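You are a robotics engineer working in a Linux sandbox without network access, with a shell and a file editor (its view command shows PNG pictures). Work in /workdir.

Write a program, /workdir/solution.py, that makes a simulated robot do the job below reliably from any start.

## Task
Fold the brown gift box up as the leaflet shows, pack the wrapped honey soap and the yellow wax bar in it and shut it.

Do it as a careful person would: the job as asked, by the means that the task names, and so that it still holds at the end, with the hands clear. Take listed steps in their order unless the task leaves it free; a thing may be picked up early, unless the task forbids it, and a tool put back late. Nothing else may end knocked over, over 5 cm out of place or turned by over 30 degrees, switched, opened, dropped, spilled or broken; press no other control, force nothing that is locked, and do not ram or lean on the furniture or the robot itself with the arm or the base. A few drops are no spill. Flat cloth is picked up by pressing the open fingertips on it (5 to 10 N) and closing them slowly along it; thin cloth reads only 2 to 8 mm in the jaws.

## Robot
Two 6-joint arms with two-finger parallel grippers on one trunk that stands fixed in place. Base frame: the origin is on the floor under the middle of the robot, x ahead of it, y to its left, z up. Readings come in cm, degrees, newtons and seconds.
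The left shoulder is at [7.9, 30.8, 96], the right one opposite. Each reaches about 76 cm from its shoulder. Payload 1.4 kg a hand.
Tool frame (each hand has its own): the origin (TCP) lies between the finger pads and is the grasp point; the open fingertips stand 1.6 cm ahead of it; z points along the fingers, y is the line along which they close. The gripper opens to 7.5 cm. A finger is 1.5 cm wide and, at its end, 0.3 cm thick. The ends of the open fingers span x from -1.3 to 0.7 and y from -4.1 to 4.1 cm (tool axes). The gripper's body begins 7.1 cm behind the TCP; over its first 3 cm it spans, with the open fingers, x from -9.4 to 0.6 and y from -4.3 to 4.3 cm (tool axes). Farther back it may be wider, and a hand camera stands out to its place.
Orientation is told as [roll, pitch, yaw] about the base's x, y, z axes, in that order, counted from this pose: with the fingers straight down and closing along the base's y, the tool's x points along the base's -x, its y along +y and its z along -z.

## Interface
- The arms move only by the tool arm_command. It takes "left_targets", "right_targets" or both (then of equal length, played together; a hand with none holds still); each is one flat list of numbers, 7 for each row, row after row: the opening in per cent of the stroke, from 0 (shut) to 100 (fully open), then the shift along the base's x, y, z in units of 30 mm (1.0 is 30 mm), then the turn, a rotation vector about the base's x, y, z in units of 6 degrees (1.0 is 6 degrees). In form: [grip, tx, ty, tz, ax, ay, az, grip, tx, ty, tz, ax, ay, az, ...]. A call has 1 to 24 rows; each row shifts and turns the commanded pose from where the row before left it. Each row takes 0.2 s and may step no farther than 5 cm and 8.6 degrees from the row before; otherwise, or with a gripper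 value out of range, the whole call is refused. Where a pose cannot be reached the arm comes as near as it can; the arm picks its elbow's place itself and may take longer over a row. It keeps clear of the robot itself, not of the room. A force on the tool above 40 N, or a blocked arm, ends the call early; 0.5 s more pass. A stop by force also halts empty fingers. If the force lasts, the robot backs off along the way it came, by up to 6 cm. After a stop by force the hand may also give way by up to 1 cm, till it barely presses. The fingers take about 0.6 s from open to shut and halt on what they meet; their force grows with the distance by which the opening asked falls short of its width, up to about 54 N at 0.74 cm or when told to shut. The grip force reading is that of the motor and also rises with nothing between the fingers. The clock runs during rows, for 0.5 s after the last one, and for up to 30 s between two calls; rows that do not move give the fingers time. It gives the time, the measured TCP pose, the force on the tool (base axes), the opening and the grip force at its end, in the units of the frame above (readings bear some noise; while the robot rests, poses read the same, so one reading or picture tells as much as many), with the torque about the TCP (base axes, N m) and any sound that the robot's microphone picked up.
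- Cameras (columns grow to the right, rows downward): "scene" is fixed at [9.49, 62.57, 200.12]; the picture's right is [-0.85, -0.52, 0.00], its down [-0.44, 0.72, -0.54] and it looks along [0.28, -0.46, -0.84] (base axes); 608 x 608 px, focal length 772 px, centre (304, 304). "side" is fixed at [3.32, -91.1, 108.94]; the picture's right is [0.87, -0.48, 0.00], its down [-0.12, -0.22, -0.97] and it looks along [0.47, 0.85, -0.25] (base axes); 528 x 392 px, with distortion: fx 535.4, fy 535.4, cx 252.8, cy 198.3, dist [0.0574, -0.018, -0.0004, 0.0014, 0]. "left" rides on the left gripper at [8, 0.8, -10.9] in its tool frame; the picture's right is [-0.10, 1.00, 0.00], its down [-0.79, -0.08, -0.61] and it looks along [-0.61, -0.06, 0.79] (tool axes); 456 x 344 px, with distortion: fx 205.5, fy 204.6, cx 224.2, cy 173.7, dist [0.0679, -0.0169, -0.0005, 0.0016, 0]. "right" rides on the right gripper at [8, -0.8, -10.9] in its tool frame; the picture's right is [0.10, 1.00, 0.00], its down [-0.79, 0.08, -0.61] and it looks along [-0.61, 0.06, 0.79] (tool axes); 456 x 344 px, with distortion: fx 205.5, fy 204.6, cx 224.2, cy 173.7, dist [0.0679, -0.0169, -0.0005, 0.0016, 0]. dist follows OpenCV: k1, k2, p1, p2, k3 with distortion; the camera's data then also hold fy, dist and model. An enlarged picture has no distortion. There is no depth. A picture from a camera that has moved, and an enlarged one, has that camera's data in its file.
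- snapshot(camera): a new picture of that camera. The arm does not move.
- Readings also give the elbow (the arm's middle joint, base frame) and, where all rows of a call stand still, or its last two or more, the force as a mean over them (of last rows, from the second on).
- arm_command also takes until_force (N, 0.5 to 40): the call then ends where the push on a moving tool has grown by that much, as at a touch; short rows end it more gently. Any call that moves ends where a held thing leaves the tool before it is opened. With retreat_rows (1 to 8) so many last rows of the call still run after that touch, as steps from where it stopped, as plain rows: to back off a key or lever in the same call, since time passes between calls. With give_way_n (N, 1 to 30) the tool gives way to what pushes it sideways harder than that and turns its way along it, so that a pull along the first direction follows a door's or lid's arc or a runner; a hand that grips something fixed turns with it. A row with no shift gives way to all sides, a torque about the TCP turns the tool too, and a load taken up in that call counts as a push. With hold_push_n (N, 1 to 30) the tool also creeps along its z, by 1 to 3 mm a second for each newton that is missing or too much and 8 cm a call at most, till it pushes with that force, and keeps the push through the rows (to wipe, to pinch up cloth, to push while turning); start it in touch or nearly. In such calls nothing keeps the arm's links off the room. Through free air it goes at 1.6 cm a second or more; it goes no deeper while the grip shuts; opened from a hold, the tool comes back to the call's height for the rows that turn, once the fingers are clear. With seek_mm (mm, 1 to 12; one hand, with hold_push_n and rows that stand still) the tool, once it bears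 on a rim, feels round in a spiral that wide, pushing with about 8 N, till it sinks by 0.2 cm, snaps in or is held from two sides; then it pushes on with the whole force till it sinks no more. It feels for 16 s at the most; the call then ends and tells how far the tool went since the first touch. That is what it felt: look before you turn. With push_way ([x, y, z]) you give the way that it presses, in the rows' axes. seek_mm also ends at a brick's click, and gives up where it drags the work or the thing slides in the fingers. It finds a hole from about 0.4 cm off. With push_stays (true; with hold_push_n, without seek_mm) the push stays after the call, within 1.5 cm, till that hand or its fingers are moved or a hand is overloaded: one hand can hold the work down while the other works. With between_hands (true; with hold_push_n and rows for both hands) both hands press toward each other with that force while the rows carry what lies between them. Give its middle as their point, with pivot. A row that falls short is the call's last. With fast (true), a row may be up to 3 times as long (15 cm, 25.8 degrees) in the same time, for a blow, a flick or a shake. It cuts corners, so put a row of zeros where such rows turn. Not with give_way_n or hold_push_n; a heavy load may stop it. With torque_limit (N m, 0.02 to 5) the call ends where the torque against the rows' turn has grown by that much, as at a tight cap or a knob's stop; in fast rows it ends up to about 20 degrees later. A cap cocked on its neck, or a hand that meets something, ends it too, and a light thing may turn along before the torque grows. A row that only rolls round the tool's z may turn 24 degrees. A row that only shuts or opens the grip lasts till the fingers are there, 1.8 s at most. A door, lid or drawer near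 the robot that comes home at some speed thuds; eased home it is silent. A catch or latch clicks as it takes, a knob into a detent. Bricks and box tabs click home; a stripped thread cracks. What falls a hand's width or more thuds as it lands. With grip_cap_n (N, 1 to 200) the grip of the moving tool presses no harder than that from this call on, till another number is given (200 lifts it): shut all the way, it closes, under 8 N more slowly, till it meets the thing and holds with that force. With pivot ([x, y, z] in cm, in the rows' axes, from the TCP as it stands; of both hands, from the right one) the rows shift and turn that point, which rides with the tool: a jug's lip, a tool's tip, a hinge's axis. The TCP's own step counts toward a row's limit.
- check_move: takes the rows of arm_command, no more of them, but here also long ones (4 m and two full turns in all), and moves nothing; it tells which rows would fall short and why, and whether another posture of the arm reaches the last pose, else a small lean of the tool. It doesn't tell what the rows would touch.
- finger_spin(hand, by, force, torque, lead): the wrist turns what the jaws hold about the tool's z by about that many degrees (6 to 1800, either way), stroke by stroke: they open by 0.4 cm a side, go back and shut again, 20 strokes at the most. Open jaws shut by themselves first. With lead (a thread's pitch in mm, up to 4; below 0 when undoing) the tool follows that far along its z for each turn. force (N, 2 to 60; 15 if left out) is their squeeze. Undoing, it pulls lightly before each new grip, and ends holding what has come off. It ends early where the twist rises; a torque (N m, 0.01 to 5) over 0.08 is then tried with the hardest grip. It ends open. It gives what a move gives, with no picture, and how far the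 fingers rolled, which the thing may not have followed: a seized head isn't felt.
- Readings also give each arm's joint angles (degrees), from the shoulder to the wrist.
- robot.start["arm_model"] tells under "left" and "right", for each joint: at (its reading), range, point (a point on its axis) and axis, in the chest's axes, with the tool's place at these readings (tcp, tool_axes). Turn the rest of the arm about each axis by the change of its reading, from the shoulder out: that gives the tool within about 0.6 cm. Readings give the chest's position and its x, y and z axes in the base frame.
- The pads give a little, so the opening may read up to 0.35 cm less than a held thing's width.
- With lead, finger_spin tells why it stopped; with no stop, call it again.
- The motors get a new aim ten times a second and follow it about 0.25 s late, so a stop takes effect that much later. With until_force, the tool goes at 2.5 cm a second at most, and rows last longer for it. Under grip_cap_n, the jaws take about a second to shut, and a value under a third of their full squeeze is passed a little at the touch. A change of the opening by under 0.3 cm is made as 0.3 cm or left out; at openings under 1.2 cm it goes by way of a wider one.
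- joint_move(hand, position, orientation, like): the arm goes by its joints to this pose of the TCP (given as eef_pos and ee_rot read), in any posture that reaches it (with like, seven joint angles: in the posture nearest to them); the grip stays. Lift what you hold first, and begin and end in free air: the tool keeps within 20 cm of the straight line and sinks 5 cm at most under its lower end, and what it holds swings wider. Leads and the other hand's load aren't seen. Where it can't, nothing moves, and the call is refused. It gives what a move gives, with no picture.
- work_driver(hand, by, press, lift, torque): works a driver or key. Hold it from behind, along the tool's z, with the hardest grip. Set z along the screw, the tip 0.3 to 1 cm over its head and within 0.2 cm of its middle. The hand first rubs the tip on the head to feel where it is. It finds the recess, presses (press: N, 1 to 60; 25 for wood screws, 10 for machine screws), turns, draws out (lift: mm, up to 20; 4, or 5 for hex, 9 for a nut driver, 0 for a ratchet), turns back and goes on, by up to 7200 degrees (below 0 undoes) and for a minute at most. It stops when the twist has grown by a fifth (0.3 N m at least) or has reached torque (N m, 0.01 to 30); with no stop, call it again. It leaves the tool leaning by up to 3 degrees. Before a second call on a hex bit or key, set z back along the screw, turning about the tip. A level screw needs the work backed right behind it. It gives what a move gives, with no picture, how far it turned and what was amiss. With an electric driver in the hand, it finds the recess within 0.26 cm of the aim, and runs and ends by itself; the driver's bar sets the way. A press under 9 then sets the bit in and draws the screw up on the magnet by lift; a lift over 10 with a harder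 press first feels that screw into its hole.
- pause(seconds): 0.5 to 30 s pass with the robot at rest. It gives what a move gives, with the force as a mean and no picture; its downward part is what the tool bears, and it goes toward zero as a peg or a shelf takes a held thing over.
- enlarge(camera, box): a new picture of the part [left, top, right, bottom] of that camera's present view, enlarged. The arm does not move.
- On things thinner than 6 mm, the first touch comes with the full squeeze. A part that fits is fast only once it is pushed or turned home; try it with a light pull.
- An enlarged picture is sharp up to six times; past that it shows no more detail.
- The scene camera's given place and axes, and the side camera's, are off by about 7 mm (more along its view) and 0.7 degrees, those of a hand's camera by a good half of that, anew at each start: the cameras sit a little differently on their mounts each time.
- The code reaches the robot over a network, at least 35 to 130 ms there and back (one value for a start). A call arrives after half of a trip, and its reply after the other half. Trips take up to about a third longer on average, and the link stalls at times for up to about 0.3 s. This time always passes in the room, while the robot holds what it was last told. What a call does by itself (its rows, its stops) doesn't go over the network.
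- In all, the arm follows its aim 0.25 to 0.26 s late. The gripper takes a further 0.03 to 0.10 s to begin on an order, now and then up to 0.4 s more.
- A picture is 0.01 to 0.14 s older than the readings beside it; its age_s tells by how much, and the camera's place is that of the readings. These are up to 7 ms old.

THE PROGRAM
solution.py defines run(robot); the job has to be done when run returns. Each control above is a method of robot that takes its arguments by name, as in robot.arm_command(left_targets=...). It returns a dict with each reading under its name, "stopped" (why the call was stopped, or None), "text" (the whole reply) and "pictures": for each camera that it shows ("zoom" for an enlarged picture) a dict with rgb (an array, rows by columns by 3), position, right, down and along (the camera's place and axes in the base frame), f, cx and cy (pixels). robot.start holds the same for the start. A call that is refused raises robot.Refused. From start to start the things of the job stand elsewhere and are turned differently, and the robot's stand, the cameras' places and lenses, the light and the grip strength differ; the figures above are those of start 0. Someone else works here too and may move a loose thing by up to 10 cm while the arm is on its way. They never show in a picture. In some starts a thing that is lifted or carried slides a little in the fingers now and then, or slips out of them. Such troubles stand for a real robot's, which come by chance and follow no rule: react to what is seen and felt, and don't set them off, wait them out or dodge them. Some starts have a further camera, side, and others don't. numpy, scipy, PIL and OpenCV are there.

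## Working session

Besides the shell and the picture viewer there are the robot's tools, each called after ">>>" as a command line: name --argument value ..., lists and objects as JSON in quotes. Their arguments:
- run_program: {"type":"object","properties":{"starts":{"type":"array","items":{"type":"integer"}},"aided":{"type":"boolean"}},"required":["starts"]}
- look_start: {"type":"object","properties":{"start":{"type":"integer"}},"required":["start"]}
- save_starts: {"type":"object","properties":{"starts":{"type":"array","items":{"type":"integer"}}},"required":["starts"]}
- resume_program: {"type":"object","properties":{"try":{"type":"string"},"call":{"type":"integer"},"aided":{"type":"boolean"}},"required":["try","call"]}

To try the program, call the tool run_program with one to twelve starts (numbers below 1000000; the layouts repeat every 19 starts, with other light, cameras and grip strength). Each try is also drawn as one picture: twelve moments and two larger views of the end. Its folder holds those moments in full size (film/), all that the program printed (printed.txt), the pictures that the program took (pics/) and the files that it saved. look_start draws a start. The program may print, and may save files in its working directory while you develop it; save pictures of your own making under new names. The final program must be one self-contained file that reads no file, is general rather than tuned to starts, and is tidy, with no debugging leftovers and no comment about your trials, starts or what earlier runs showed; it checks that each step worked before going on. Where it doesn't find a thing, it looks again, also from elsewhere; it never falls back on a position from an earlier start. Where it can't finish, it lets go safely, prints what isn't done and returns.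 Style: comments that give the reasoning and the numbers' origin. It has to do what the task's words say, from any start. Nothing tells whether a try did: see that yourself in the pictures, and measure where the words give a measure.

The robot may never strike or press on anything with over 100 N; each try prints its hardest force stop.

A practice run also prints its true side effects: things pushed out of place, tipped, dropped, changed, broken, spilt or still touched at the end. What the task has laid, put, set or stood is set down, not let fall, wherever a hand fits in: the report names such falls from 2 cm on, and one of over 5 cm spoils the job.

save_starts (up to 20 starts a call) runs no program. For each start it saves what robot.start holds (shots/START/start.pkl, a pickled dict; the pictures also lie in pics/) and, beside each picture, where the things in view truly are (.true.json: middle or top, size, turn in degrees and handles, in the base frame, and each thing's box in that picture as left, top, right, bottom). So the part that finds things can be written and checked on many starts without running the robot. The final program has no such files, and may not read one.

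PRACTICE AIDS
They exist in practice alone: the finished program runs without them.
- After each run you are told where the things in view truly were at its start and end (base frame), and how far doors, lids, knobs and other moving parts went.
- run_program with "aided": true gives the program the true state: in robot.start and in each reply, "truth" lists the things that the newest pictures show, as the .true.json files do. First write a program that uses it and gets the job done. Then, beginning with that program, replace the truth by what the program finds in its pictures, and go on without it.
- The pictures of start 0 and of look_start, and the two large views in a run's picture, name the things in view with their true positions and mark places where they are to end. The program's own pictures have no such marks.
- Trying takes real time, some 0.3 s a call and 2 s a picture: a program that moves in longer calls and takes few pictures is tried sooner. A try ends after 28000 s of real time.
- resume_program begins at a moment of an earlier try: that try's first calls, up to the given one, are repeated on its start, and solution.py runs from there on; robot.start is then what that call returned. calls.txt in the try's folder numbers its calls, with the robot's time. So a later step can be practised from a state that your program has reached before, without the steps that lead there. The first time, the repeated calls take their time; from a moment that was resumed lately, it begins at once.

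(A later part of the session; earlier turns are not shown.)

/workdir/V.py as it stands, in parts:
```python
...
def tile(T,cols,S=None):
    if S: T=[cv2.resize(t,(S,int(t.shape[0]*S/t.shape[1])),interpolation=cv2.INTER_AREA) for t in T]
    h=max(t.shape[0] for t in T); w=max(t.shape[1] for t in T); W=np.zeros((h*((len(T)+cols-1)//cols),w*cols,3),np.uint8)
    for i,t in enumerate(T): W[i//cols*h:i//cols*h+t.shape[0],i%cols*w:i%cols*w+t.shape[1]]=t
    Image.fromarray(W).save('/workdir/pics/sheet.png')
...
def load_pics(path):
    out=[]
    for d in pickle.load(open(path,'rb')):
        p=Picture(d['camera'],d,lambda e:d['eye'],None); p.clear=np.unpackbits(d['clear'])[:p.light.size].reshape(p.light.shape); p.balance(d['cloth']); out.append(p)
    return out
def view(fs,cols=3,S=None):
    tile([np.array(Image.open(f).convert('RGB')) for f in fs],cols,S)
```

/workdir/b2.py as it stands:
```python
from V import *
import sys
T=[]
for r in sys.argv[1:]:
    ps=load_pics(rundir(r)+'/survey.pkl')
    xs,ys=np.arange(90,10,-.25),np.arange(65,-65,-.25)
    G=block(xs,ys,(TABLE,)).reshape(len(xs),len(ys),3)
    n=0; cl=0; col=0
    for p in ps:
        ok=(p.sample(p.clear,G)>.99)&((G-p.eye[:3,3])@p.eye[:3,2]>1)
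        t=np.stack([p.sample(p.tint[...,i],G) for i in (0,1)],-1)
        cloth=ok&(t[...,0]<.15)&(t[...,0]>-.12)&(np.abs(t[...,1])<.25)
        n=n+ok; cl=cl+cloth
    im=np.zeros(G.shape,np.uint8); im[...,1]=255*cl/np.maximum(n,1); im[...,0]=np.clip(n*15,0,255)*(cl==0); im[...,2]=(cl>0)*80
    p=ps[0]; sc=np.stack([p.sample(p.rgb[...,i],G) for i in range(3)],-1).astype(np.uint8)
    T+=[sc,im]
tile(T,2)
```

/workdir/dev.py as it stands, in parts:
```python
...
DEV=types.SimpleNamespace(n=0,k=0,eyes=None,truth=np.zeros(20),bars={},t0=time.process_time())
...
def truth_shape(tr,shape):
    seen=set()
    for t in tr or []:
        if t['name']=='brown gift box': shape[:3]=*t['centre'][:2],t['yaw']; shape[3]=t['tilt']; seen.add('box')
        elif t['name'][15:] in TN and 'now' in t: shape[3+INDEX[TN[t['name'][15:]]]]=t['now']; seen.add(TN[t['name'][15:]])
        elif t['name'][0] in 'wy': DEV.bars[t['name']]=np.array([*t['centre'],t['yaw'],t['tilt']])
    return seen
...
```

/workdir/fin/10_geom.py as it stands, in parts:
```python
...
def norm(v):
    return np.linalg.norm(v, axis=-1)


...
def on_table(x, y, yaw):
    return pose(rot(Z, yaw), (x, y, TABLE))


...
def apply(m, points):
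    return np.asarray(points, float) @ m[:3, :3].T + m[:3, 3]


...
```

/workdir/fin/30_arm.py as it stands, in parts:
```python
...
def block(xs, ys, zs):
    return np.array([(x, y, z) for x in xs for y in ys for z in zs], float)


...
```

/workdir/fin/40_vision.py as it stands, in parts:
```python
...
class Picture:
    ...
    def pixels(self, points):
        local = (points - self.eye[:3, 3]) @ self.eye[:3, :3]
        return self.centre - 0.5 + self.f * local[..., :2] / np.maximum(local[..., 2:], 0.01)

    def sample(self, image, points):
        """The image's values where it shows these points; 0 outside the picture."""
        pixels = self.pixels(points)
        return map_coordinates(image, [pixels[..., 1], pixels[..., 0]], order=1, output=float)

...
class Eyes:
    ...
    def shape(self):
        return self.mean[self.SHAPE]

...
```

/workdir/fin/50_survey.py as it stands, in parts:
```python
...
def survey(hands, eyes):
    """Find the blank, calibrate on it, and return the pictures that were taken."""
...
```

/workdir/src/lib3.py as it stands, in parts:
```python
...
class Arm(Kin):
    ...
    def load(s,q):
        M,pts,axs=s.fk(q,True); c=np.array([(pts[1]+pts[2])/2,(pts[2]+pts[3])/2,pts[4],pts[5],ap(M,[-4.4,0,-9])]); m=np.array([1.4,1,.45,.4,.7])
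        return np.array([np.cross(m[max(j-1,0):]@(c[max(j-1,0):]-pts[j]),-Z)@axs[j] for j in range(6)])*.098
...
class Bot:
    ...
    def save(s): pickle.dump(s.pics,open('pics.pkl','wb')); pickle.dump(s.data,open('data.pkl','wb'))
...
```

>>> run_program --starts '[24,25,28,31,32,46]' --aided true

```text
start 24: the program ran to its end; ended at 60 s after 55 calls; force stops 0; side effects: none; picture: runs/066_start24/film.png
truly, at the start (base frame, cm): brown gift box middle [55.5, 0.4, 74.1], turned 64.0 degrees; wrapped honey soap middle [54.9, 22.2, 75.0], turned 21.0 degrees; brown gift box inside top [55.1, 0.5, 74.3], turned 64.0 degrees; yellow wax bar middle [42.7, -31.6, 74.8], turned 129.0 degrees; brown gift box left lid wing middle [35.6, -1.7, 74.1], turned to 0.0 degrees (shut 90.0, open 0.0); brown gift box left back ear middle [42.9, -6.2, 74.1], turned to 0.0 degrees (shut 90.0, open 0.0); brown gift box left inner wall middle [47.0, -17.1, 74.1], turned to 0.0 degrees (shut 90.0, open 0.0); brown gift box left wall top middle [48.5, -14.0, 74.1], turned to 0.0 degrees (shut 90.0, open 0.0); brown gift box left outer wall middle [50.0, -10.9, 74.1], turned to -0.0 degrees (shut 90.0, open 0.0); brown gift box lid middle [40.2, 7.8, 74.1], turned to -0.0 degrees (shut 90.0, open 0.0); brown gift box back wall middle [47.8, 4.1, 74.1], turned to -0.0 degrees (shut 90.0, open 0.0); brown gift box tuck flap middle [33.0, 11.3, 74.1], turned to -0.0 degrees (shut 90.0, open 0.0); brown gift box left front ear middle [58.1, -13.5, 74.1], turned to -0.0 degrees (shut 90.0, open 0.0); brown gift box right lid wing middle [44.8, 17.2, 74.1], turned to 0.0 degrees (shut 90.0, open 0.0); brown gift box front wall middle [63.1, -3.3, 74.1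], turned to 0.0 degrees (shut 90.0, open 0.0); brown gift box right back ear middle [52.9, 14.3, 74.1], turned to 0.0 degrees (shut 90.0, open 0.0)
truly, at the end (base frame, cm): brown gift box middle [55.5, 0.4, 74.1], turned 64.0 degrees; wrapped honey soap middle [54.9, 22.2, 75.0], turned 21.0 degrees; brown gift box inside top [55.1, 0.5, 74.3], turned 64.0 degrees; yellow wax bar middle [42.7, -31.6, 74.8], turned 129.0 degrees; brown gift box right lid wing middle [44.8, 17.2, 74.1], turned to 0.0 degrees (shut 90.0, open 0.0); brown gift box tuck flap middle [33.0, 11.3, 74.1], turned to -0.0 degrees (shut 90.0, open 0.0); brown gift box left inner wall middle [47.0, -17.1, 74.1], turned to 0.0 degrees (shut 90.0, open 0.0); brown gift box left wall top middle [48.5, -14.0, 74.1], turned to 0.0 degrees (shut 90.0, open 0.0); brown gift box lid middle [40.2, 7.8, 74.1], turned to -0.0 degrees (shut 90.0, open 0.0); brown gift box right back ear middle [52.9, 14.3, 74.1], turned to 0.0 degrees (shut 90.0, open 0.0); brown gift box left outer wall middle [50.0, -10.9, 74.1], turned to -0.0 degrees (shut 90.0, open 0.0); brown gift box left back ear middle [42.9, -6.2, 74.1], turned to 0.0 degrees (shut 90.0, open 0.0); brown gift box left lid wing middle [35.6, -1.7, 74.1], turned to 0.0 degrees (shut 90.0, open 0.0); brown gift box back wall middle [47.8, 4.1, 74.1], turned to -0.0 degrees (shut 90.0, open 0.0); brown gift box left front ear middle [58.1, -13.5, 74.1], turned to -0.0 degrees (shut 90.0, open 0.0); brown gift box right wall top middle [62.4, 14.8, 74.1], turned to 0.0 degrees (shut 90.0, open 0.0)
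truly, parts that move: brown gift box left lid wing turns from 90 (shut) to 0 (open) degrees: 0 at the start, 0 to 0 on the way, 0 at the end; brown gift box left back ear turns from 90 (shut) to 0 (open) degrees: 0 at the start, 0 to 0 on the way, 0 at the end; brown gift box left inner wall turns from 90 (shut) to 0 (open) degrees: 0 at the start, 0 to 0 on the way, 0 at the end; brown gift box left wall top turns from 90 (shut) to 0 (open) degrees: 0 at the start, 0 to 0 on the way, 0 at the end; brown gift box left outer wall turns from 90 (shut) to 0 (open) degrees: -0 at the start, -0 to -0 on the way, -0 at the end; brown gift box lid turns from 90 (shut) to 0 (open) degrees: -0 at the start, -0 to -0 on the way, -0 at the end; brown gift box back wall turns from 90 (shut) to 0 (open) degrees: -0 at the start, -0 to -0 on the way, -0 at the end; brown gift box tuck flap turns from 90 (shut) to 0 (open) degrees: -0 at the start, -0 to -0 on the way, -0 at the end

start 25: the program ran to its end; ended at 60 s after 55 calls; force stops 0; side effects: none; picture: runs/066_start25/film.png
truly, at the start (base frame, cm): brown gift box middle [39.5, 9.1, 74.1], turned -88.0 degrees; wrapped honey soap middle [51.4, 29.1, 75.0], turned -164.0 degrees; brown gift box inside top [39.9, 9.1, 74.3], turned -88.0 degrees; yellow wax bar middle [60.0, -10.8, 74.8], turned -43.0 degrees; brown gift box left inner wall middle [38.9, 28.5, 74.1], turned to 0.0 degrees (shut 90.0, open 0.0); brown gift box right inner wall middle [40.0, -10.3, 74.1], turned to 0.0 degrees (shut 90.0, open 0.0); brown gift box left wall top middle [39.0, 25.1, 74.1], turned to 0.0 degrees (shut 90.0, open 0.0); brown gift box left front ear middle [30.7, 20.2, 74.1], turned to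 -0.0 degrees (shut 90.0, open 0.0); brown gift box right wall top middle [39.9, -6.9, 74.1], turned to 0.0 degrees (shut 90.0, open 0.0); brown gift box left outer wall middle [39.1, 21.6, 74.1], turned to -0.0 degrees (shut 90.0, open 0.0)
truly, at the end (base frame, cm): brown gift box middle [39.5, 9.1, 74.1], turned -88.0 degrees; wrapped honey soap middle [51.4, 29.1, 75.0], turned -164.0 degrees; brown gift box inside top [39.9, 9.1, 74.3], turned -88.0 degrees; yellow wax bar middle [60.0, -10.8, 74.8], turned -43.0 degrees; brown gift box left wall top middle [39.0, 25.1, 74.1], turned to 0.0 degrees (shut 90.0, open 0.0); brown gift box left inner wall middle [38.9, 28.5, 74.1], turned to 0.0 degrees (shut 90.0, open 0.0); brown gift box left outer wall middle [39.1, 21.6, 74.1], turned to -0.0 degrees (shut 90.0, open 0.0); brown gift box left front ear middle [30.7, 20.2, 74.1], turned to -0.0 degrees (shut 90.0, open 0.0); brown gift box left back ear middle [47.5, 20.7, 74.1], turned to 0.0 degrees (shut 90.0, open 0.0); brown gift box right inner wall middle [40.0, -10.3, 74.1], turned to 0.0 degrees (shut 90.0, open 0.0); brown gift box front wall middle [30.9, 8.8, 74.1], turned to 0.0 degrees (shut 90.0, open 0.0); brown gift box right wall top middle [39.9, -6.9, 74.1], turned to 0.0 degrees (shut 90.0, open 0.0); brown gift box back wall middle [48.0, 9.4, 74.1], turned to -0.0 degrees (shut 90.0, open 0.0); brown gift box left lid wing middle [56.1, 20.1, 74.1], turned to 0.0 degrees (shut 90.0, open 0.0); brown gift box right outer wall middle [39.8, -3.4, 74.1], turned to -0.0 degrees (shut 90.0, open 0.0); brown gift box right front ear middle [31.4, -2.5, 74.1], turned to -0.0 degrees (shut 90.0, open 0.0)
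truly, parts that move: brown gift box left inner wall turns from 90 (shut) to 0 (open) degrees: 0 at the start, 0 to 0 on the way, 0 at the end; brown gift box right inner wall turns from 90 (shut) to 0 (open) degrees: 0 at the start, 0 to 0 on the way, 0 at the end; brown gift box left wall top turns from 90 (shut) to 0 (open) degrees: 0 at the start, 0 to 0 on the way, 0 at the end; brown gift box left front ear turns from 90 (shut) to 0 (open) degrees: -0 at the start, -0 to -0 on the way, -0 at the end; brown gift box right wall top turns from 90 (shut) to 0 (open) degrees: 0 at the start, 0 to 0 on the way, 0 at the end; brown gift box left outer wall turns from 90 (shut) to 0 (open) degrees: -0 at the start, -0 to -0 on the way, -0 at the end; brown gift box left back ear turns from 90 (shut) to 0 (open) degrees: 0 at the start, 0 to 0 on the way, 0 at the end; brown gift box front wall turns from 90 (shut) to 0 (open) degrees: 0 at the start, 0 to 0 on the way, 0 at the end

start 28: the program ran to its end; ended at 57 s after 55 calls; force stops 0; side effects: none; picture: runs/066_start28/film.png
truly, at the start (base frame, cm): brown gift box middle [36.1, 0.3, 74.1], turned -53.0 degrees; wrapped honey soap middle [36.4, 22.3, 75.0], turned 19.0 degrees; brown gift box inside top [36.4, 0.6, 74.3], turned -53.0 degrees; yellow wax bar middle [28.7, -21.8, 74.8], turned -19.0 degrees; brown gift box front wall middle [29.3, -4.8, 74.1], turned to 0.0 degrees (shut 90.0, open 0.0); brown gift box right front ear middle [36.2, -13.8, 74.1], turned to -0.0 degrees (shut 90.0, open 0.0); brown gift box right outer wall middle [43.6, -9.7, 74.1], turned to -0.0 degrees (shut 90.0, open 0.0); brown gift box right wall top middle [45.7, -12.4, 74.1],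 turned to 0.0 degrees (shut 90.0, open 0.0); brown gift box left front ear middle [22.5, 4.4, 74.1], turned to -0.0 degrees (shut 90.0, open 0.0); brown gift box right inner wall middle [47.8, -15.2, 74.1], turned to 0.0 degrees (shut 90.0, open 0.0); brown gift box back wall middle [42.9, 5.5, 74.1], turned to -0.0 degrees (shut 90.0, open 0.0); brown gift box right back ear middle [49.7, -3.7, 74.1], turned to 0.0 degrees (shut 90.0, open 0.0); brown gift box left outer wall middle [28.6, 10.3, 74.1], turned to -0.0 degrees (shut 90.0, open 0.0); brown gift box left wall top middle [26.5, 13.1, 74.1], turned to 0.0 degrees (shut 90.0, open 0.0); brown gift box left back ear middle [36.0, 14.5, 74.1], turned to 0.0 degrees (shut 90.0, open 0.0); brown gift box left inner wall middle [24.4, 15.8, 74.1], turned to 0.0 degrees (shut 90.0, open 0.0)
truly, at the end (base frame, cm): brown gift box middle [36.1, 0.3, 74.1], turned -53.0 degrees; wrapped honey soap middle [36.4, 22.3, 75.0], turned 19.0 degrees; brown gift box inside top [36.4, 0.6, 74.3], turned -53.0 degrees; yellow wax bar middle [28.7, -21.8, 74.8], turned -19.0 degrees; brown gift box left lid wing middle [43.3, 18.9, 74.1], turned to 0.0 degrees (shut 90.0, open 0.0); brown gift box left back ear middle [36.0, 14.5, 74.1], turned to 0.0 degrees (shut 90.0, open 0.0); brown gift box right front ear middle [36.2, -13.8, 74.1], turned to -0.0 degrees (shut 90.0, open 0.0); brown gift box left inner wall middle [24.4, 15.8, 74.1], turned to 0.0 degrees (shut 90.0, open 0.0); brown gift box left wall top middle [26.5, 13.1, 74.1], turned to 0.0 degrees (shut 90.0, open 0.0); brown gift box right inner wall middle [47.8, -15.2, 74.1], turned to 0.0 degrees (shut 90.0, open 0.0); brown gift box right wall top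 middle [45.7, -12.4, 74.1], turned to 0.0 degrees (shut 90.0, open 0.0); brown gift box left outer wall middle [28.6, 10.3, 74.1], turned to -0.0 degrees (shut 90.0, open 0.0); brown gift box right outer wall middle [43.6, -9.7, 74.1], turned to -0.0 degrees (shut 90.0, open 0.0); brown gift box lid middle [49.6, 10.5, 74.1], turned to -0.0 degrees (shut 90.0, open 0.0); brown gift box back wall middle [42.9, 5.5, 74.1], turned to -0.0 degrees (shut 90.0, open 0.0); brown gift box front wall middle [29.3, -4.8, 74.1], turned to 0.0 degrees (shut 90.0, open 0.0)
truly, parts that move: brown gift box front wall turns from 90 (shut) to 0 (open) degrees: 0 at the start, 0 to 0 on the way, 0 at the end; brown gift box right front ear turns from 90 (shut) to 0 (open) degrees: -0 at the start, -0 to -0 on the way, -0 at the end; brown gift box right outer wall turns from 90 (shut) to 0 (open) degrees: -0 at the start, -0 to -0 on the way, -0 at the end; brown gift box right wall top turns from 90 (shut) to 0 (open) degrees: 0 at the start, 0 to 0 on the way, 0 at the end; brown gift box left front ear turns from 90 (shut) to 0 (open) degrees: -0 at the start, -0 to -0 on the way, -0 at the end; brown gift box right inner wall turns from 90 (shut) to 0 (open) degrees: 0 at the start, 0 to 0 on the way, 0 at the end; brown gift box back wall turns from 90 (shut) to 0 (open) degrees: -0 at the start, -0 to -0 on the way, -0 at the end; brown gift box right back ear turns from 90 (shut) to 0 (open) degrees: 0 at the start, 0 to 0 on the way, 0 at the end

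start 31: the program ran to its end; ended at 59 s after 55 calls; force stops 0; side effects: none; picture: runs/066_start31/film.png
truly, at the start (base frame, cm): brown gift box middle [36.1, 12.3, 74.1], turned 79.0 degrees; wrapped honey soap middle [51.8, 46.3, 75.0], turned 100.0 degrees; brown gift box inside top [35.7, 12.4, 74.3], turned 79.0 degrees; yellow wax bar middle [45.2, -20.5, 74.8], turned 93.0 degrees; brown gift box right lid wing middle [21.5, 26.0, 74.1], turned to 0.0 degrees (shut 90.0, open 0.0); brown gift box right inner wall middle [39.9, 31.4, 74.1], turned to 0.0 degrees (shut 90.0, open 0.0); brown gift box right back ear middle [30.1, 25.1, 74.1], turned to 0.0 degrees (shut 90.0, open 0.0); brown gift box right wall top middle [39.2, 28.0, 74.1], turned to 0.0 degrees (shut 90.0, open 0.0); brown gift box right outer wall middle [38.6, 24.6, 74.1], turned to -0.0 degrees (shut 90.0, open 0.0); brown gift box left inner wall middle [32.3, -6.7, 74.1], turned to 0.0 degrees (shut 90.0, open 0.0); brown gift box tuck flap middle [11.6, 17.2, 74.1], turned to -0.0 degrees (shut 90.0, open 0.0); brown gift box lid middle [19.5, 15.6, 74.1], turned to -0.0 degrees (shut 90.0, open 0.0)
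truly, at the end (base frame, cm): brown gift box middle [36.1, 12.3, 74.1], turned 79.0 degrees; wrapped honey soap middle [51.8, 46.3, 75.0], turned 100.0 degrees; brown gift box inside top [35.7, 12.4, 74.3], turned 79.0 degrees; yellow wax bar middle [45.2, -20.5, 74.8], turned 93.0 degrees; brown gift box right outer wall middle [38.6, 24.6, 74.1], turned to -0.0 degrees (shut 90.0, open 0.0); brown gift box right wall top middle [39.2, 28.0, 74.1], turned to 0.0 degrees (shut 90.0, open 0.0); brown gift box right back ear middle [30.1, 25.1, 74.1], turned to 0.0 degrees (shut 90.0, open 0.0); brown gift box right inner wall middle [39.9, 31.4, 74.1], turned to 0.0 degrees (shut 90.0, open 0.0); brown gift box right front ear middle [46.6, 21.9, 74.1], turned to -0.0 degrees (shut 90.0, open 0.0); brown gift box right lid wing middle [21.5, 26.0, 74.1], turned to 0.0 degrees (shut 90.0, open 0.0); brown gift box back wall middle [27.7, 14.0, 74.1], turned to -0.0 degrees (shut 90.0, open 0.0); brown gift box front wall middle [44.5, 10.7, 74.1], turned to 0.0 degrees (shut 90.0, open 0.0); brown gift box lid middle [19.5, 15.6, 74.1], turned to -0.0 degrees (shut 90.0, open 0.0); brown gift box left inner wall middle [32.3, -6.7, 74.1], turned to 0.0 degrees (shut 90.0, open 0.0); brown gift box left wall top middle [33.0, -3.3, 74.1], turned to 0.0 degrees (shut 90.0, open 0.0); brown gift box tuck flap middle [11.6, 17.2, 74.1], turned to -0.0 degrees (shut 90.0, open 0.0)
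truly, parts that move: brown gift box right lid wing turns from 90 (shut) to 0 (open) degrees: 0 at the start, 0 to 0 on the way, 0 at the end; brown gift box right inner wall turns from 90 (shut) to 0 (open) degrees: 0 at the start, 0 to 0 on the way, 0 at the end; brown gift box right back ear turns from 90 (shut) to 0 (open) degrees: 0 at the start, 0 to 0 on the way, 0 at the end; brown gift box right wall top turns from 90 (shut) to 0 (open) degrees: 0 at the start, 0 to 0 on the way, 0 at the end; brown gift box right outer wall turns from 90 (shut) to 0 (open) degrees: -0 at the start, -0 to -0 on the way, -0 at the end; brown gift box left inner wall turns from 90 (shut) to 0 (open) degrees: 0 at the start, 0 to 0 on the way, 0 at the end; brown gift box tuck flap turns from 90 (shut) to 0 (open) degrees: -0 at the start, -0 to -0 on the way, -0 at the end; brown gift box lid turns from 90 (shut) to 0 (open) degrees: -0 at the start, -0 to -0 on the way, -0 at the end

start 32: the program ran to its end; ended at 61 s after 55 calls; force stops 0; side effects: none; picture: runs/066_start32/film.png
truly, at the start (base frame, cm): brown gift box middle [44.0, 3.5, 74.1], turned -138.0 degrees; wrapped honey soap middle [61.5, 36.3, 75.0], turned -55.0 degrees; brown gift box inside top [44.2, 3.2, 74.3], turned -138.0 degrees; yellow wax bar middle [34.6, -28.5, 74.8], turned 78.0 degrees; brown gift box right inner wall middle [29.6, -9.5, 74.1], turned to 0.0 degrees (shut 90.0, open 0.0); brown gift box right wall top middle [32.1, -7.2, 74.1], turned to 0.0 degrees (shut 90.0, open 0.0); brown gift box right outer wall middle [34.7, -4.9, 74.1], turned to -0.0 degrees (shut 90.0, open 0.0); brown gift box right front ear middle [29.9, 2.1, 74.1],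 turned to -0.0 degrees (shut 90.0, open 0.0); brown gift box right back ear middle [41.2, -10.3, 74.1], turned to 0.0 degrees (shut 90.0, open 0.0); brown gift box front wall middle [38.2, 9.8, 74.1], turned to 0.0 degrees (shut 90.0, open 0.0); brown gift box right lid wing middle [47.6, -16.1, 74.1], turned to 0.0 degrees (shut 90.0, open 0.0); brown gift box back wall middle [49.7, -2.8, 74.1], turned to -0.0 degrees (shut 90.0, open 0.0); brown gift box lid middle [55.4, -9.0, 74.1], turned to -0.0 degrees (shut 90.0, open 0.0); brown gift box left front ear middle [46.7, 17.4, 74.1], turned to -0.0 degrees (shut 90.0, open 0.0); brown gift box left outer wall middle [53.2, 12.0, 74.1], turned to -0.0 degrees (shut 90.0, open 0.0); brown gift box left back ear middle [58.0, 5.0, 74.1], turned to 0.0 degrees (shut 90.0, open 0.0)
truly, at the end (base frame, cm): brown gift box middle [44.0, 3.5, 74.1], turned -138.0 degrees; wrapped honey soap middle [61.5, 36.3, 75.0], turned -55.0 degrees; brown gift box inside top [44.2, 3.2, 74.3], turned -138.0 degrees; yellow wax bar middle [34.6, -28.5, 74.8], turned 78.0 degrees; brown gift box left front ear middle [46.7, 17.4, 74.1], turned to -0.0 degrees (shut 90.0, open 0.0); brown gift box right lid wing middle [47.6, -16.1, 74.1], turned to 0.0 degrees (shut 90.0, open 0.0); brown gift box right back ear middle [41.2, -10.3, 74.1], turned to 0.0 degrees (shut 90.0, open 0.0); brown gift box front wall middle [38.2, 9.8, 74.1], turned to 0.0 degrees (shut 90.0, open 0.0); brown gift box right inner wall middle [29.6, -9.5, 74.1], turned to 0.0 degrees (shut 90.0, open 0.0); brown gift box right wall top middle [32.1, -7.2, 74.1], turned to 0.0 degrees (shut 90.0, open 0.0); brown gift box right outer wall middle [34.7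, -4.9, 74.1], turned to -0.0 degrees (shut 90.0, open 0.0); brown gift box left outer wall middle [53.2, 12.0, 74.1], turned to -0.0 degrees (shut 90.0, open 0.0); brown gift box left wall top middle [55.8, 14.3, 74.1], turned to 0.0 degrees (shut 90.0, open 0.0); brown gift box left inner wall middle [58.3, 16.6, 74.1], turned to 0.0 degrees (shut 90.0, open 0.0); brown gift box right front ear middle [29.9, 2.1, 74.1], turned to -0.0 degrees (shut 90.0, open 0.0); brown gift box lid middle [55.4, -9.0, 74.1], turned to -0.0 degrees (shut 90.0, open 0.0)
truly, parts that move: brown gift box right inner wall turns from 90 (shut) to 0 (open) degrees: 0 at the start, 0 to 0 on the way, 0 at the end; brown gift box right wall top turns from 90 (shut) to 0 (open) degrees: 0 at the start, 0 to 0 on the way, 0 at the end; brown gift box right outer wall turns from 90 (shut) to 0 (open) degrees: -0 at the start, -0 to -0 on the way, -0 at the end; brown gift box right front ear turns from 90 (shut) to 0 (open) degrees: -0 at the start, -0 to -0 on the way, -0 at the end; brown gift box right back ear turns from 90 (shut) to 0 (open) degrees: 0 at the start, 0 to 0 on the way, 0 at the end; brown gift box front wall turns from 90 (shut) to 0 (open) degrees: 0 at the start, 0 to 0 on the way, 0 at the end; brown gift box right lid wing turns from 90 (shut) to 0 (open) degrees: 0 at the start, 0 to 0 on the way, 0 at the end; brown gift box back wall turns from 90 (shut) to 0 (open) degrees: -0 at the start, -0 to -0 on the way, -0 at the end

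start 46: the program ran to its end; ended at 60 s after 55 calls; force stops 0; side effects: none; picture: runs/066_start46/film.png
truly, at the start (base frame, cm): brown gift box middle [35.2, 5.3, 74.1], turned 145.0 degrees; wrapped honey soap middle [23.9, 24.6, 75.0], turned 136.0 degrees; brown gift box inside top [35.0, 5.0, 74.3], turned 145.0 degrees; yellow wax bar middle [34.9, -36.4, 74.8], turned 172.0 degrees; brown gift box right outer wall middle [24.9, 12.4, 74.1], turned to -0.0 degrees (shut 90.0, open 0.0); brown gift box right front ear middle [30.6, 18.7, 74.1], turned to -0.0 degrees (shut 90.0, open 0.0); brown gift box front wall middle [40.0, 12.3, 74.1], turned to 0.0 degrees (shut 90.0, open 0.0); brown gift box right wall top middle [22.0, 14.4, 74.1], turned to -0.0 degrees (shut 90.0, open 0.0); brown gift box left lid wing middle [34.3, -14.6, 74.1], turned to 0.0 degrees (shut 90.0, open 0.0); brown gift box lid middle [25.6, -8.6, 74.1], turned to -0.0 degrees (shut 90.0, open 0.0); brown gift box right back ear middle [21.1, 4.8, 74.1], turned to 0.0 degrees (shut 90.0, open 0.0); brown gift box right inner wall middle [19.2, 16.3, 74.1], turned to 0.0 degrees (shut 90.0, open 0.0); brown gift box back wall middle [30.4, -1.7, 74.1], turned to -0.0 degrees (shut 90.0, open 0.0); brown gift box tuck flap middle [21.1, -15.3, 74.1], turned to -0.0 degrees (shut 90.0, open 0.0); brown gift box left back ear middle [39.8, -8.1, 74.1], turned to 0.0 degrees (shut 90.0, open 0.0); brown gift box left front ear middle [49.4, 5.8, 74.1], turned to -0.0 degrees (shut 90.0, open 0.0)
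truly, at the end (base frame, cm): brown gift box middle [35.2, 5.3, 74.1], turned 145.0 degrees; wrapped honey soap middle [23.9, 24.6, 75.0], turned 136.0 degrees; brown gift box inside top [35.0, 5.0, 74.3], turned 145.0 degrees; yellow wax bar middle [34.9, -36.4, 74.8], turned 172.0 degrees; brown gift box right front ear middle [30.6, 18.7, 74.1], turned to -0.0 degrees (shut 90.0, open 0.0); brown gift box left lid wing middle [34.3, -14.6, 74.1], turned to 0.0 degrees (shut 90.0, open 0.0); brown gift box front wall middle [40.0, 12.3, 74.1], turned to 0.0 degrees (shut 90.0, open 0.0); brown gift box left back ear middle [39.8, -8.1, 74.1], turned to 0.0 degrees (shut 90.0, open 0.0); brown gift box right outer wall middle [24.9, 12.4, 74.1], turned to -0.0 degrees (shut 90.0, open 0.0); brown gift box tuck flap middle [21.1, -15.3, 74.1], turned to -0.0 degrees (shut 90.0, open 0.0); brown gift box right wall top middle [22.0, 14.4, 74.1], turned to -0.0 degrees (shut 90.0, open 0.0); brown gift box right inner wall middle [19.2, 16.3, 74.1], turned to 0.0 degrees (shut 90.0, open 0.0); brown gift box lid middle [25.6, -8.6, 74.1], turned to -0.0 degrees (shut 90.0, open 0.0); brown gift box left inner wall middle [51.2, -5.7, 74.1], turned to 0.0 degrees (shut 90.0, open 0.0); brown gift box left front ear middle [49.4, 5.8, 74.1], turned to -0.0 degrees (shut 90.0, open 0.0); brown gift box back wall middle [30.4, -1.7, 74.1], turned to -0.0 degrees (shut 90.0, open 0.0)
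truly, parts that move: brown gift box right outer wall turns from 90 (shut) to 0 (open) degrees: -0 at the start, -0 to -0 on the way, -0 at the end; brown gift box right front ear turns from 90 (shut) to 0 (open) degrees: -0 at the start, -0 to -0 on the way, -0 at the end; brown gift box front wall turns from 90 (shut) to 0 (open) degrees: 0 at the start, 0 to 0 on the way, 0 at the end; brown gift box right wall top turns from 90 (shut) to 0 (open) degrees: -0 at the start, -0 to -0 on the way, -0 at the end; brown gift box left lid wing turns from 90 (shut) to 0 (open) degrees: 0 at the start, 0 to 0 on the way, 0 at the end; brown gift box lid turns from 90 (shut) to 0 (open) degrees: -0 at the start, -0 to -0 on the way, -0 at the end; brown gift box right back ear turns from 90 (shut) to 0 (open) degrees: 0 at the start, 0 to 0 on the way, 0 at the end; brown gift box right inner wall turns from 90 (shut) to 0 (open) degrees: 0 at the start, 0 to 0 on the way, 0 at the end
```

```bash
cd /workdir && for d in runs/066_*; do echo $d $(grep -c fit $d/log.txt) $(grep tips $d/log.txt | awk '{print $NF}') $(grep fit $d/log.txt | awk '{print $4}' | tr '\n' ' ' | sed 's/q0//g;s/\/[0-9]*//g'); grep fit $d/log.txt | tail -1; done; python3 b2.py 066_start24 066_start25 066_start28 066_start31 066_start32 066_start46; python3 -c "
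from PIL import Image
import numpy as np
a=np.array(Image.open('/workdir/pics/sheet.png')); h=a.shape[0]//2
Image.fromarray(np.hstack([a[:h],a[h:]])).resize((1560,720)).save('/workdir/pics/sheet.png')"
```

```text
runs/066_start24 25 3.56 4.78 .94 .93 .91 .89 .95 .95 .92 .95 .94 .95 .93 .95 .94 .93 .98 .88 .94 .89 .94 .95 .94 .92 .91 .94 .90
fit25 c54 s q0.90/93 box 56.4 0.4 64 (err 0.9 -0.0 -0)
runs/066_start25 25 1.45 3.91 .93 .95 .92 .95 .96 .91 .93 .92 .98 .95 .78 .93 .94 .90 .94 .90 .95 .95 .93 .92 .92 .95 .94 .98 .92
fit25 c54 s q0.92/194 box 39.7 9.0 -88 (err 0.2 -0.1 -0)
runs/066_start28 25 2.40 3.38 .95 .91 .92 .88 .98 .83 .90 .94 .89 .95 .79 .98 .96 .96 .97 .95 .99 .96 .94 .96 .95 .97 .93 .99 .94
fit25 c54 s q0.94/215 box 36.6 0.5 -53 (err 0.5 0.2 0)
runs/066_start31 25 0.89 3.51 .88 .91 .95 .88 .94 q1.00 .93 .91 .83 .99 .71 .96 .77 .87 .91 .96 .94 .94 .94 .78 .80 .94 .44 .00 .79
fit25 c54 s q0.79/233 box 36.5 12.3 79 (err 0.4 0.0 -0)
runs/066_start32 25 7.68 2.49 .15 .94 .90 .93 .94 .96 .92 .94 .96 .93 .97 .95 .73 .92 .93 .94 .92 .90 .93 .96 .93 .94 .98 .95 .96
fit25 c54 s q0.96/70 box 43.8 3.3 -138 (err -0.2 -0.2 -0)
runs/066_start46 26 2.78 5.82 .16 .91 .95 .90 q1.00 .94 .96 .97 .89 .95 .81 .95 .81 .85 .91 .89 .96 .97 .95 .82 .82 .99 .60 .60 .98 .78
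fit26 c54 s q0.78/173 box 34.8 5.1 145 (err -0.4 -0.2 0)
```

View /workdir/pics/sheet.png

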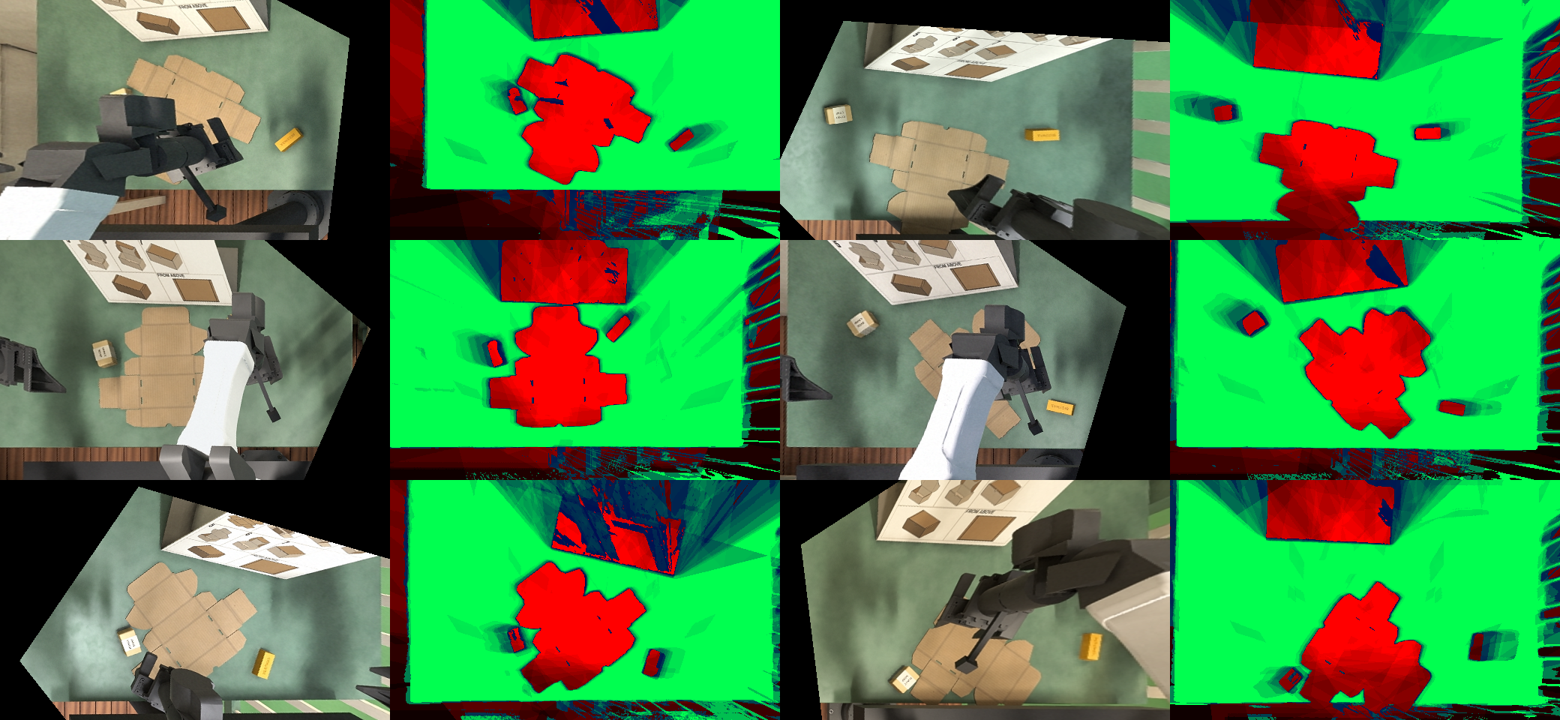

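```bash
cd /workdir && head -2 runs/066_start32/log.txt runs/066_start46/log.txt; python3 -c "
from V import *
view(['runs/066_start32/fit001.jpg','runs/066_start46/fit001.jpg'],1)
for r in ('32','46'):
  for d in pickle.load(open('runs/066_start%s/survey.pkl'%r,'rb'))[:3]: print(d['camera'],d['cloth'])
"
```

```text
==> runs/066_start32/log.txt <==
fit1 c5 slr q0.15/510 box 44.0 -4.5 -30 (err 0.0 -8.0 108)
fit2 c7 l q0.94/209 box 43.9 3.6 -137 (err -0.1 0.1 1)

==> runs/066_start46/log.txt <==
fit1 c5 slr q0.16/599 box 40.7 -3.1 38 (err 5.5 -8.4 -107)
fit2 c7 l q0.91/183 box 35.3 5.0 148 (err 0.1 -0.3 3)
scene [-0.18 -0.04]
left [-0.18 -0.04]
right [-0.21 -0.06]
scene [-0.13  0.13]
left [-0.16  0.03]
right [-0.18  0.03]
```

View /workdir/pics/sheet.png

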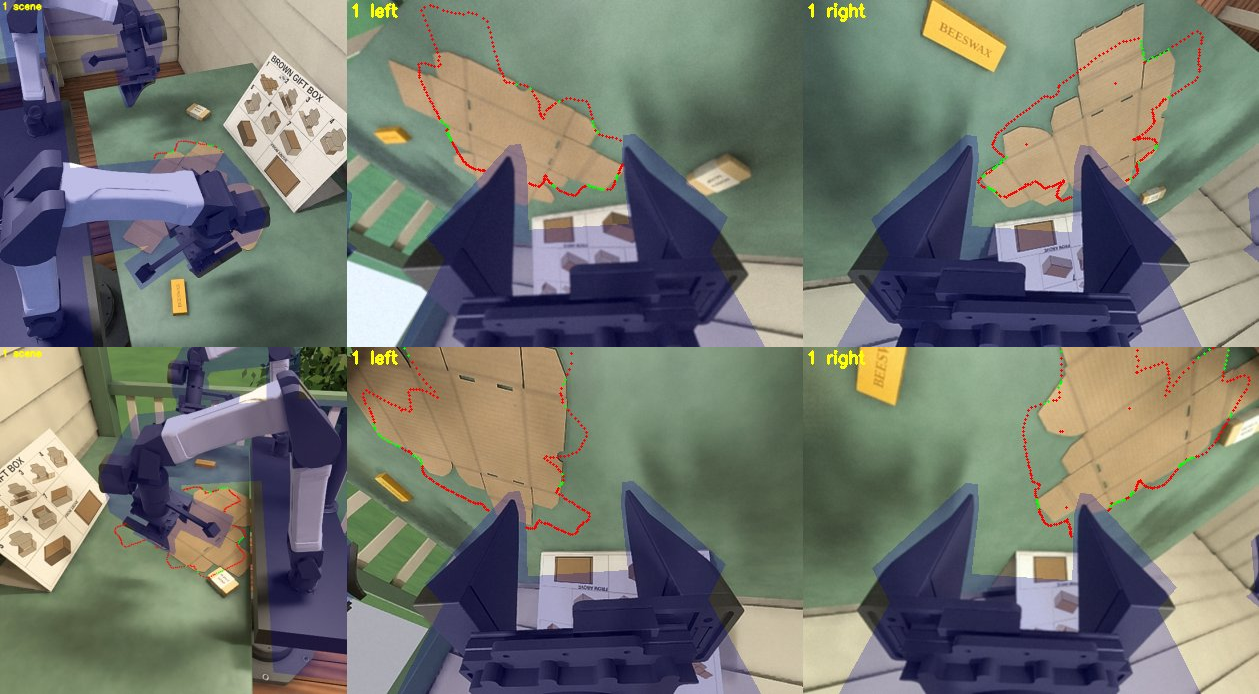

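```bash
cd /workdir && cat > b3.py <<'EOF'
from V import *
T=[]
for d in sorted(glob.glob('runs/06[56]_*')):
    ps=load_pics(d+'/survey.pkl'); DEV.bars={}
    for p in ps: truth_shape(p.truth,np.zeros(20))
    for name,(L,W,H) in (('wrapped honey soap',(7.8,5.1,2.1)),('yellow wax bar',(8.6,3.6,1.7))):
        b=DEV.bars[name]; M=on_table(b[0],b[1],b[3]); C=apply(M,block((-L/2,L/2),(-W/2,W/2),(0,H)))
        ok=[p for p in ps if p.sample(p.clear,C).min()>.99 and p.camera!='scene' and ((C-p.eye[:3,3])@p.eye[:3,2]).min()>1]
        if not ok: print(d,name,'none'); continue
        p=min(ok,key=lambda p:norm(p.eye[:3,3]-C[0])); q=p.pixels(C).mean(0).astype(int); r=int(7*p.f/norm(p.eye[:3,3]-C[0]))
        x0,y0=np.maximum(q-r,0); sl=np.s_[y0:y0+2*r,x0:x0+2*r]
        rs=lambda a:cv2.resize(a,(130,130),interpolation=cv2.INTER_NEAREST)
        g=lambda a,lo,hi:cv2.applyColorMap(rs(np.clip((a[sl]-lo)/(hi-lo)*255,0,255).astype(np.uint8)),cv2.COLORMAP_JET)[...,::-1]
        T+=[rs(p.rgb[sl]),g(p.tint[...,0],-.1,.7),g(p.tint[...,1]-p.tint[...,0],-.3,.7)]
        G=apply(M,[[u,0,H] for u in (-3,-1.2,1.2,3)])+0
        print(d[-7:],name[:7],len(ok),[(round(a,2),round(b-a,2)) for a,b in zip(p.sample(p.tint[...,0],G).tolist(),p.sample(p.tint[...,1],G).tolist())],p.sample(p.light,G))
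tile(T,12)
EOF
python3 b3.py
```

```text
_start0 wrapped 4 [(0.28, 0.11), (0.21, -0.05), (0.22, -0.02), (0.31, 0.15)] [5.4  5.5  5.51 5.39]
_start0 yellow  7 [(0.45, 0.86), (0.46, 0.89), (0.46, 0.87), (0.46, 0.85)] [4.83 4.82 4.81 4.83]
_start4 wrapped 2 [(0.31, 0.16), (0.17, -0.07), (0.21, -0.04), (0.31, 0.16)] [5.4  5.56 5.17 5.42]
_start4 yellow  2 [(0.45, 0.66), (0.49, 0.86), (0.54, 1.11), (0.46, 0.64)] [4.99 4.78 4.53 4.95]
start24 wrapped 9 [(0.31, 0.15), (0.3, 0.11), (0.23, -0.03), (0.28, 0.07)] [5.21 5.29 5.43 5.4 ]
start24 yellow  7 [(0.46, 0.96), (0.45, 0.92), (0.42, 0.81), (0.38, 0.69)] [4.97 5.09 5.19 5.26]
start25 wrapped 8 [(0.15, 0.11), (0.16, -0.18), (0.16, -0.19), (0.16, 0.05)] [5.56 5.56 5.56 5.56]
start25 yellow  10 [(0.32, 0.78), (0.37, 0.87), (0.39, 0.9), (0.39, 0.9)] [5.4  5.33 5.3  5.3 ]
start28 wrapped 7 [(0.32, 0.16), (0.21, -0.03), (0.21, -0.03), (0.32, 0.18)] [5.19 5.36 5.37 5.17]
start28 yellow  3 [(0.31, 0.59), (0.34, 0.66), (0.35, 0.67), (0.35, 0.68)] [5.42 5.36 5.34 5.35]
start31 wrapped 8 [(0.34, 0.22), (0.25, 0.03), (0.26, 0.02), (0.35, 0.19)] [4.91 4.86 4.83 5.01]
start31 yellow  9 [(0.49, 0.88), (0.47, 0.94), (0.53, 1.24), (0.48, 1.1)] [4.82 4.93 4.66 4.91]
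start32 wrapped 7 [(0.33, 0.21), (0.24, -0.02), (0.23, -0.03), (0.32, 0.2)] [5.   5.17 5.31 5.15]
start32 yellow  6 [(0.41, 0.67), (0.41, 0.66), (0.4, 0.67), (0.39, 0.68)] [5.35 5.35 5.36 5.37]
start46 wrapped 1 [(0.23, 0.09), (0.18, -0.14), (0.18, -0.16), (0.22, 0.08)] [5.51 5.54 5.56 5.51]
start46 yellow  4 [(0.47, 0.91), (0.44, 0.78), (0.36, 0.53), (0.29, 0.37)] [5.09 5.21 5.36 5.43]
```

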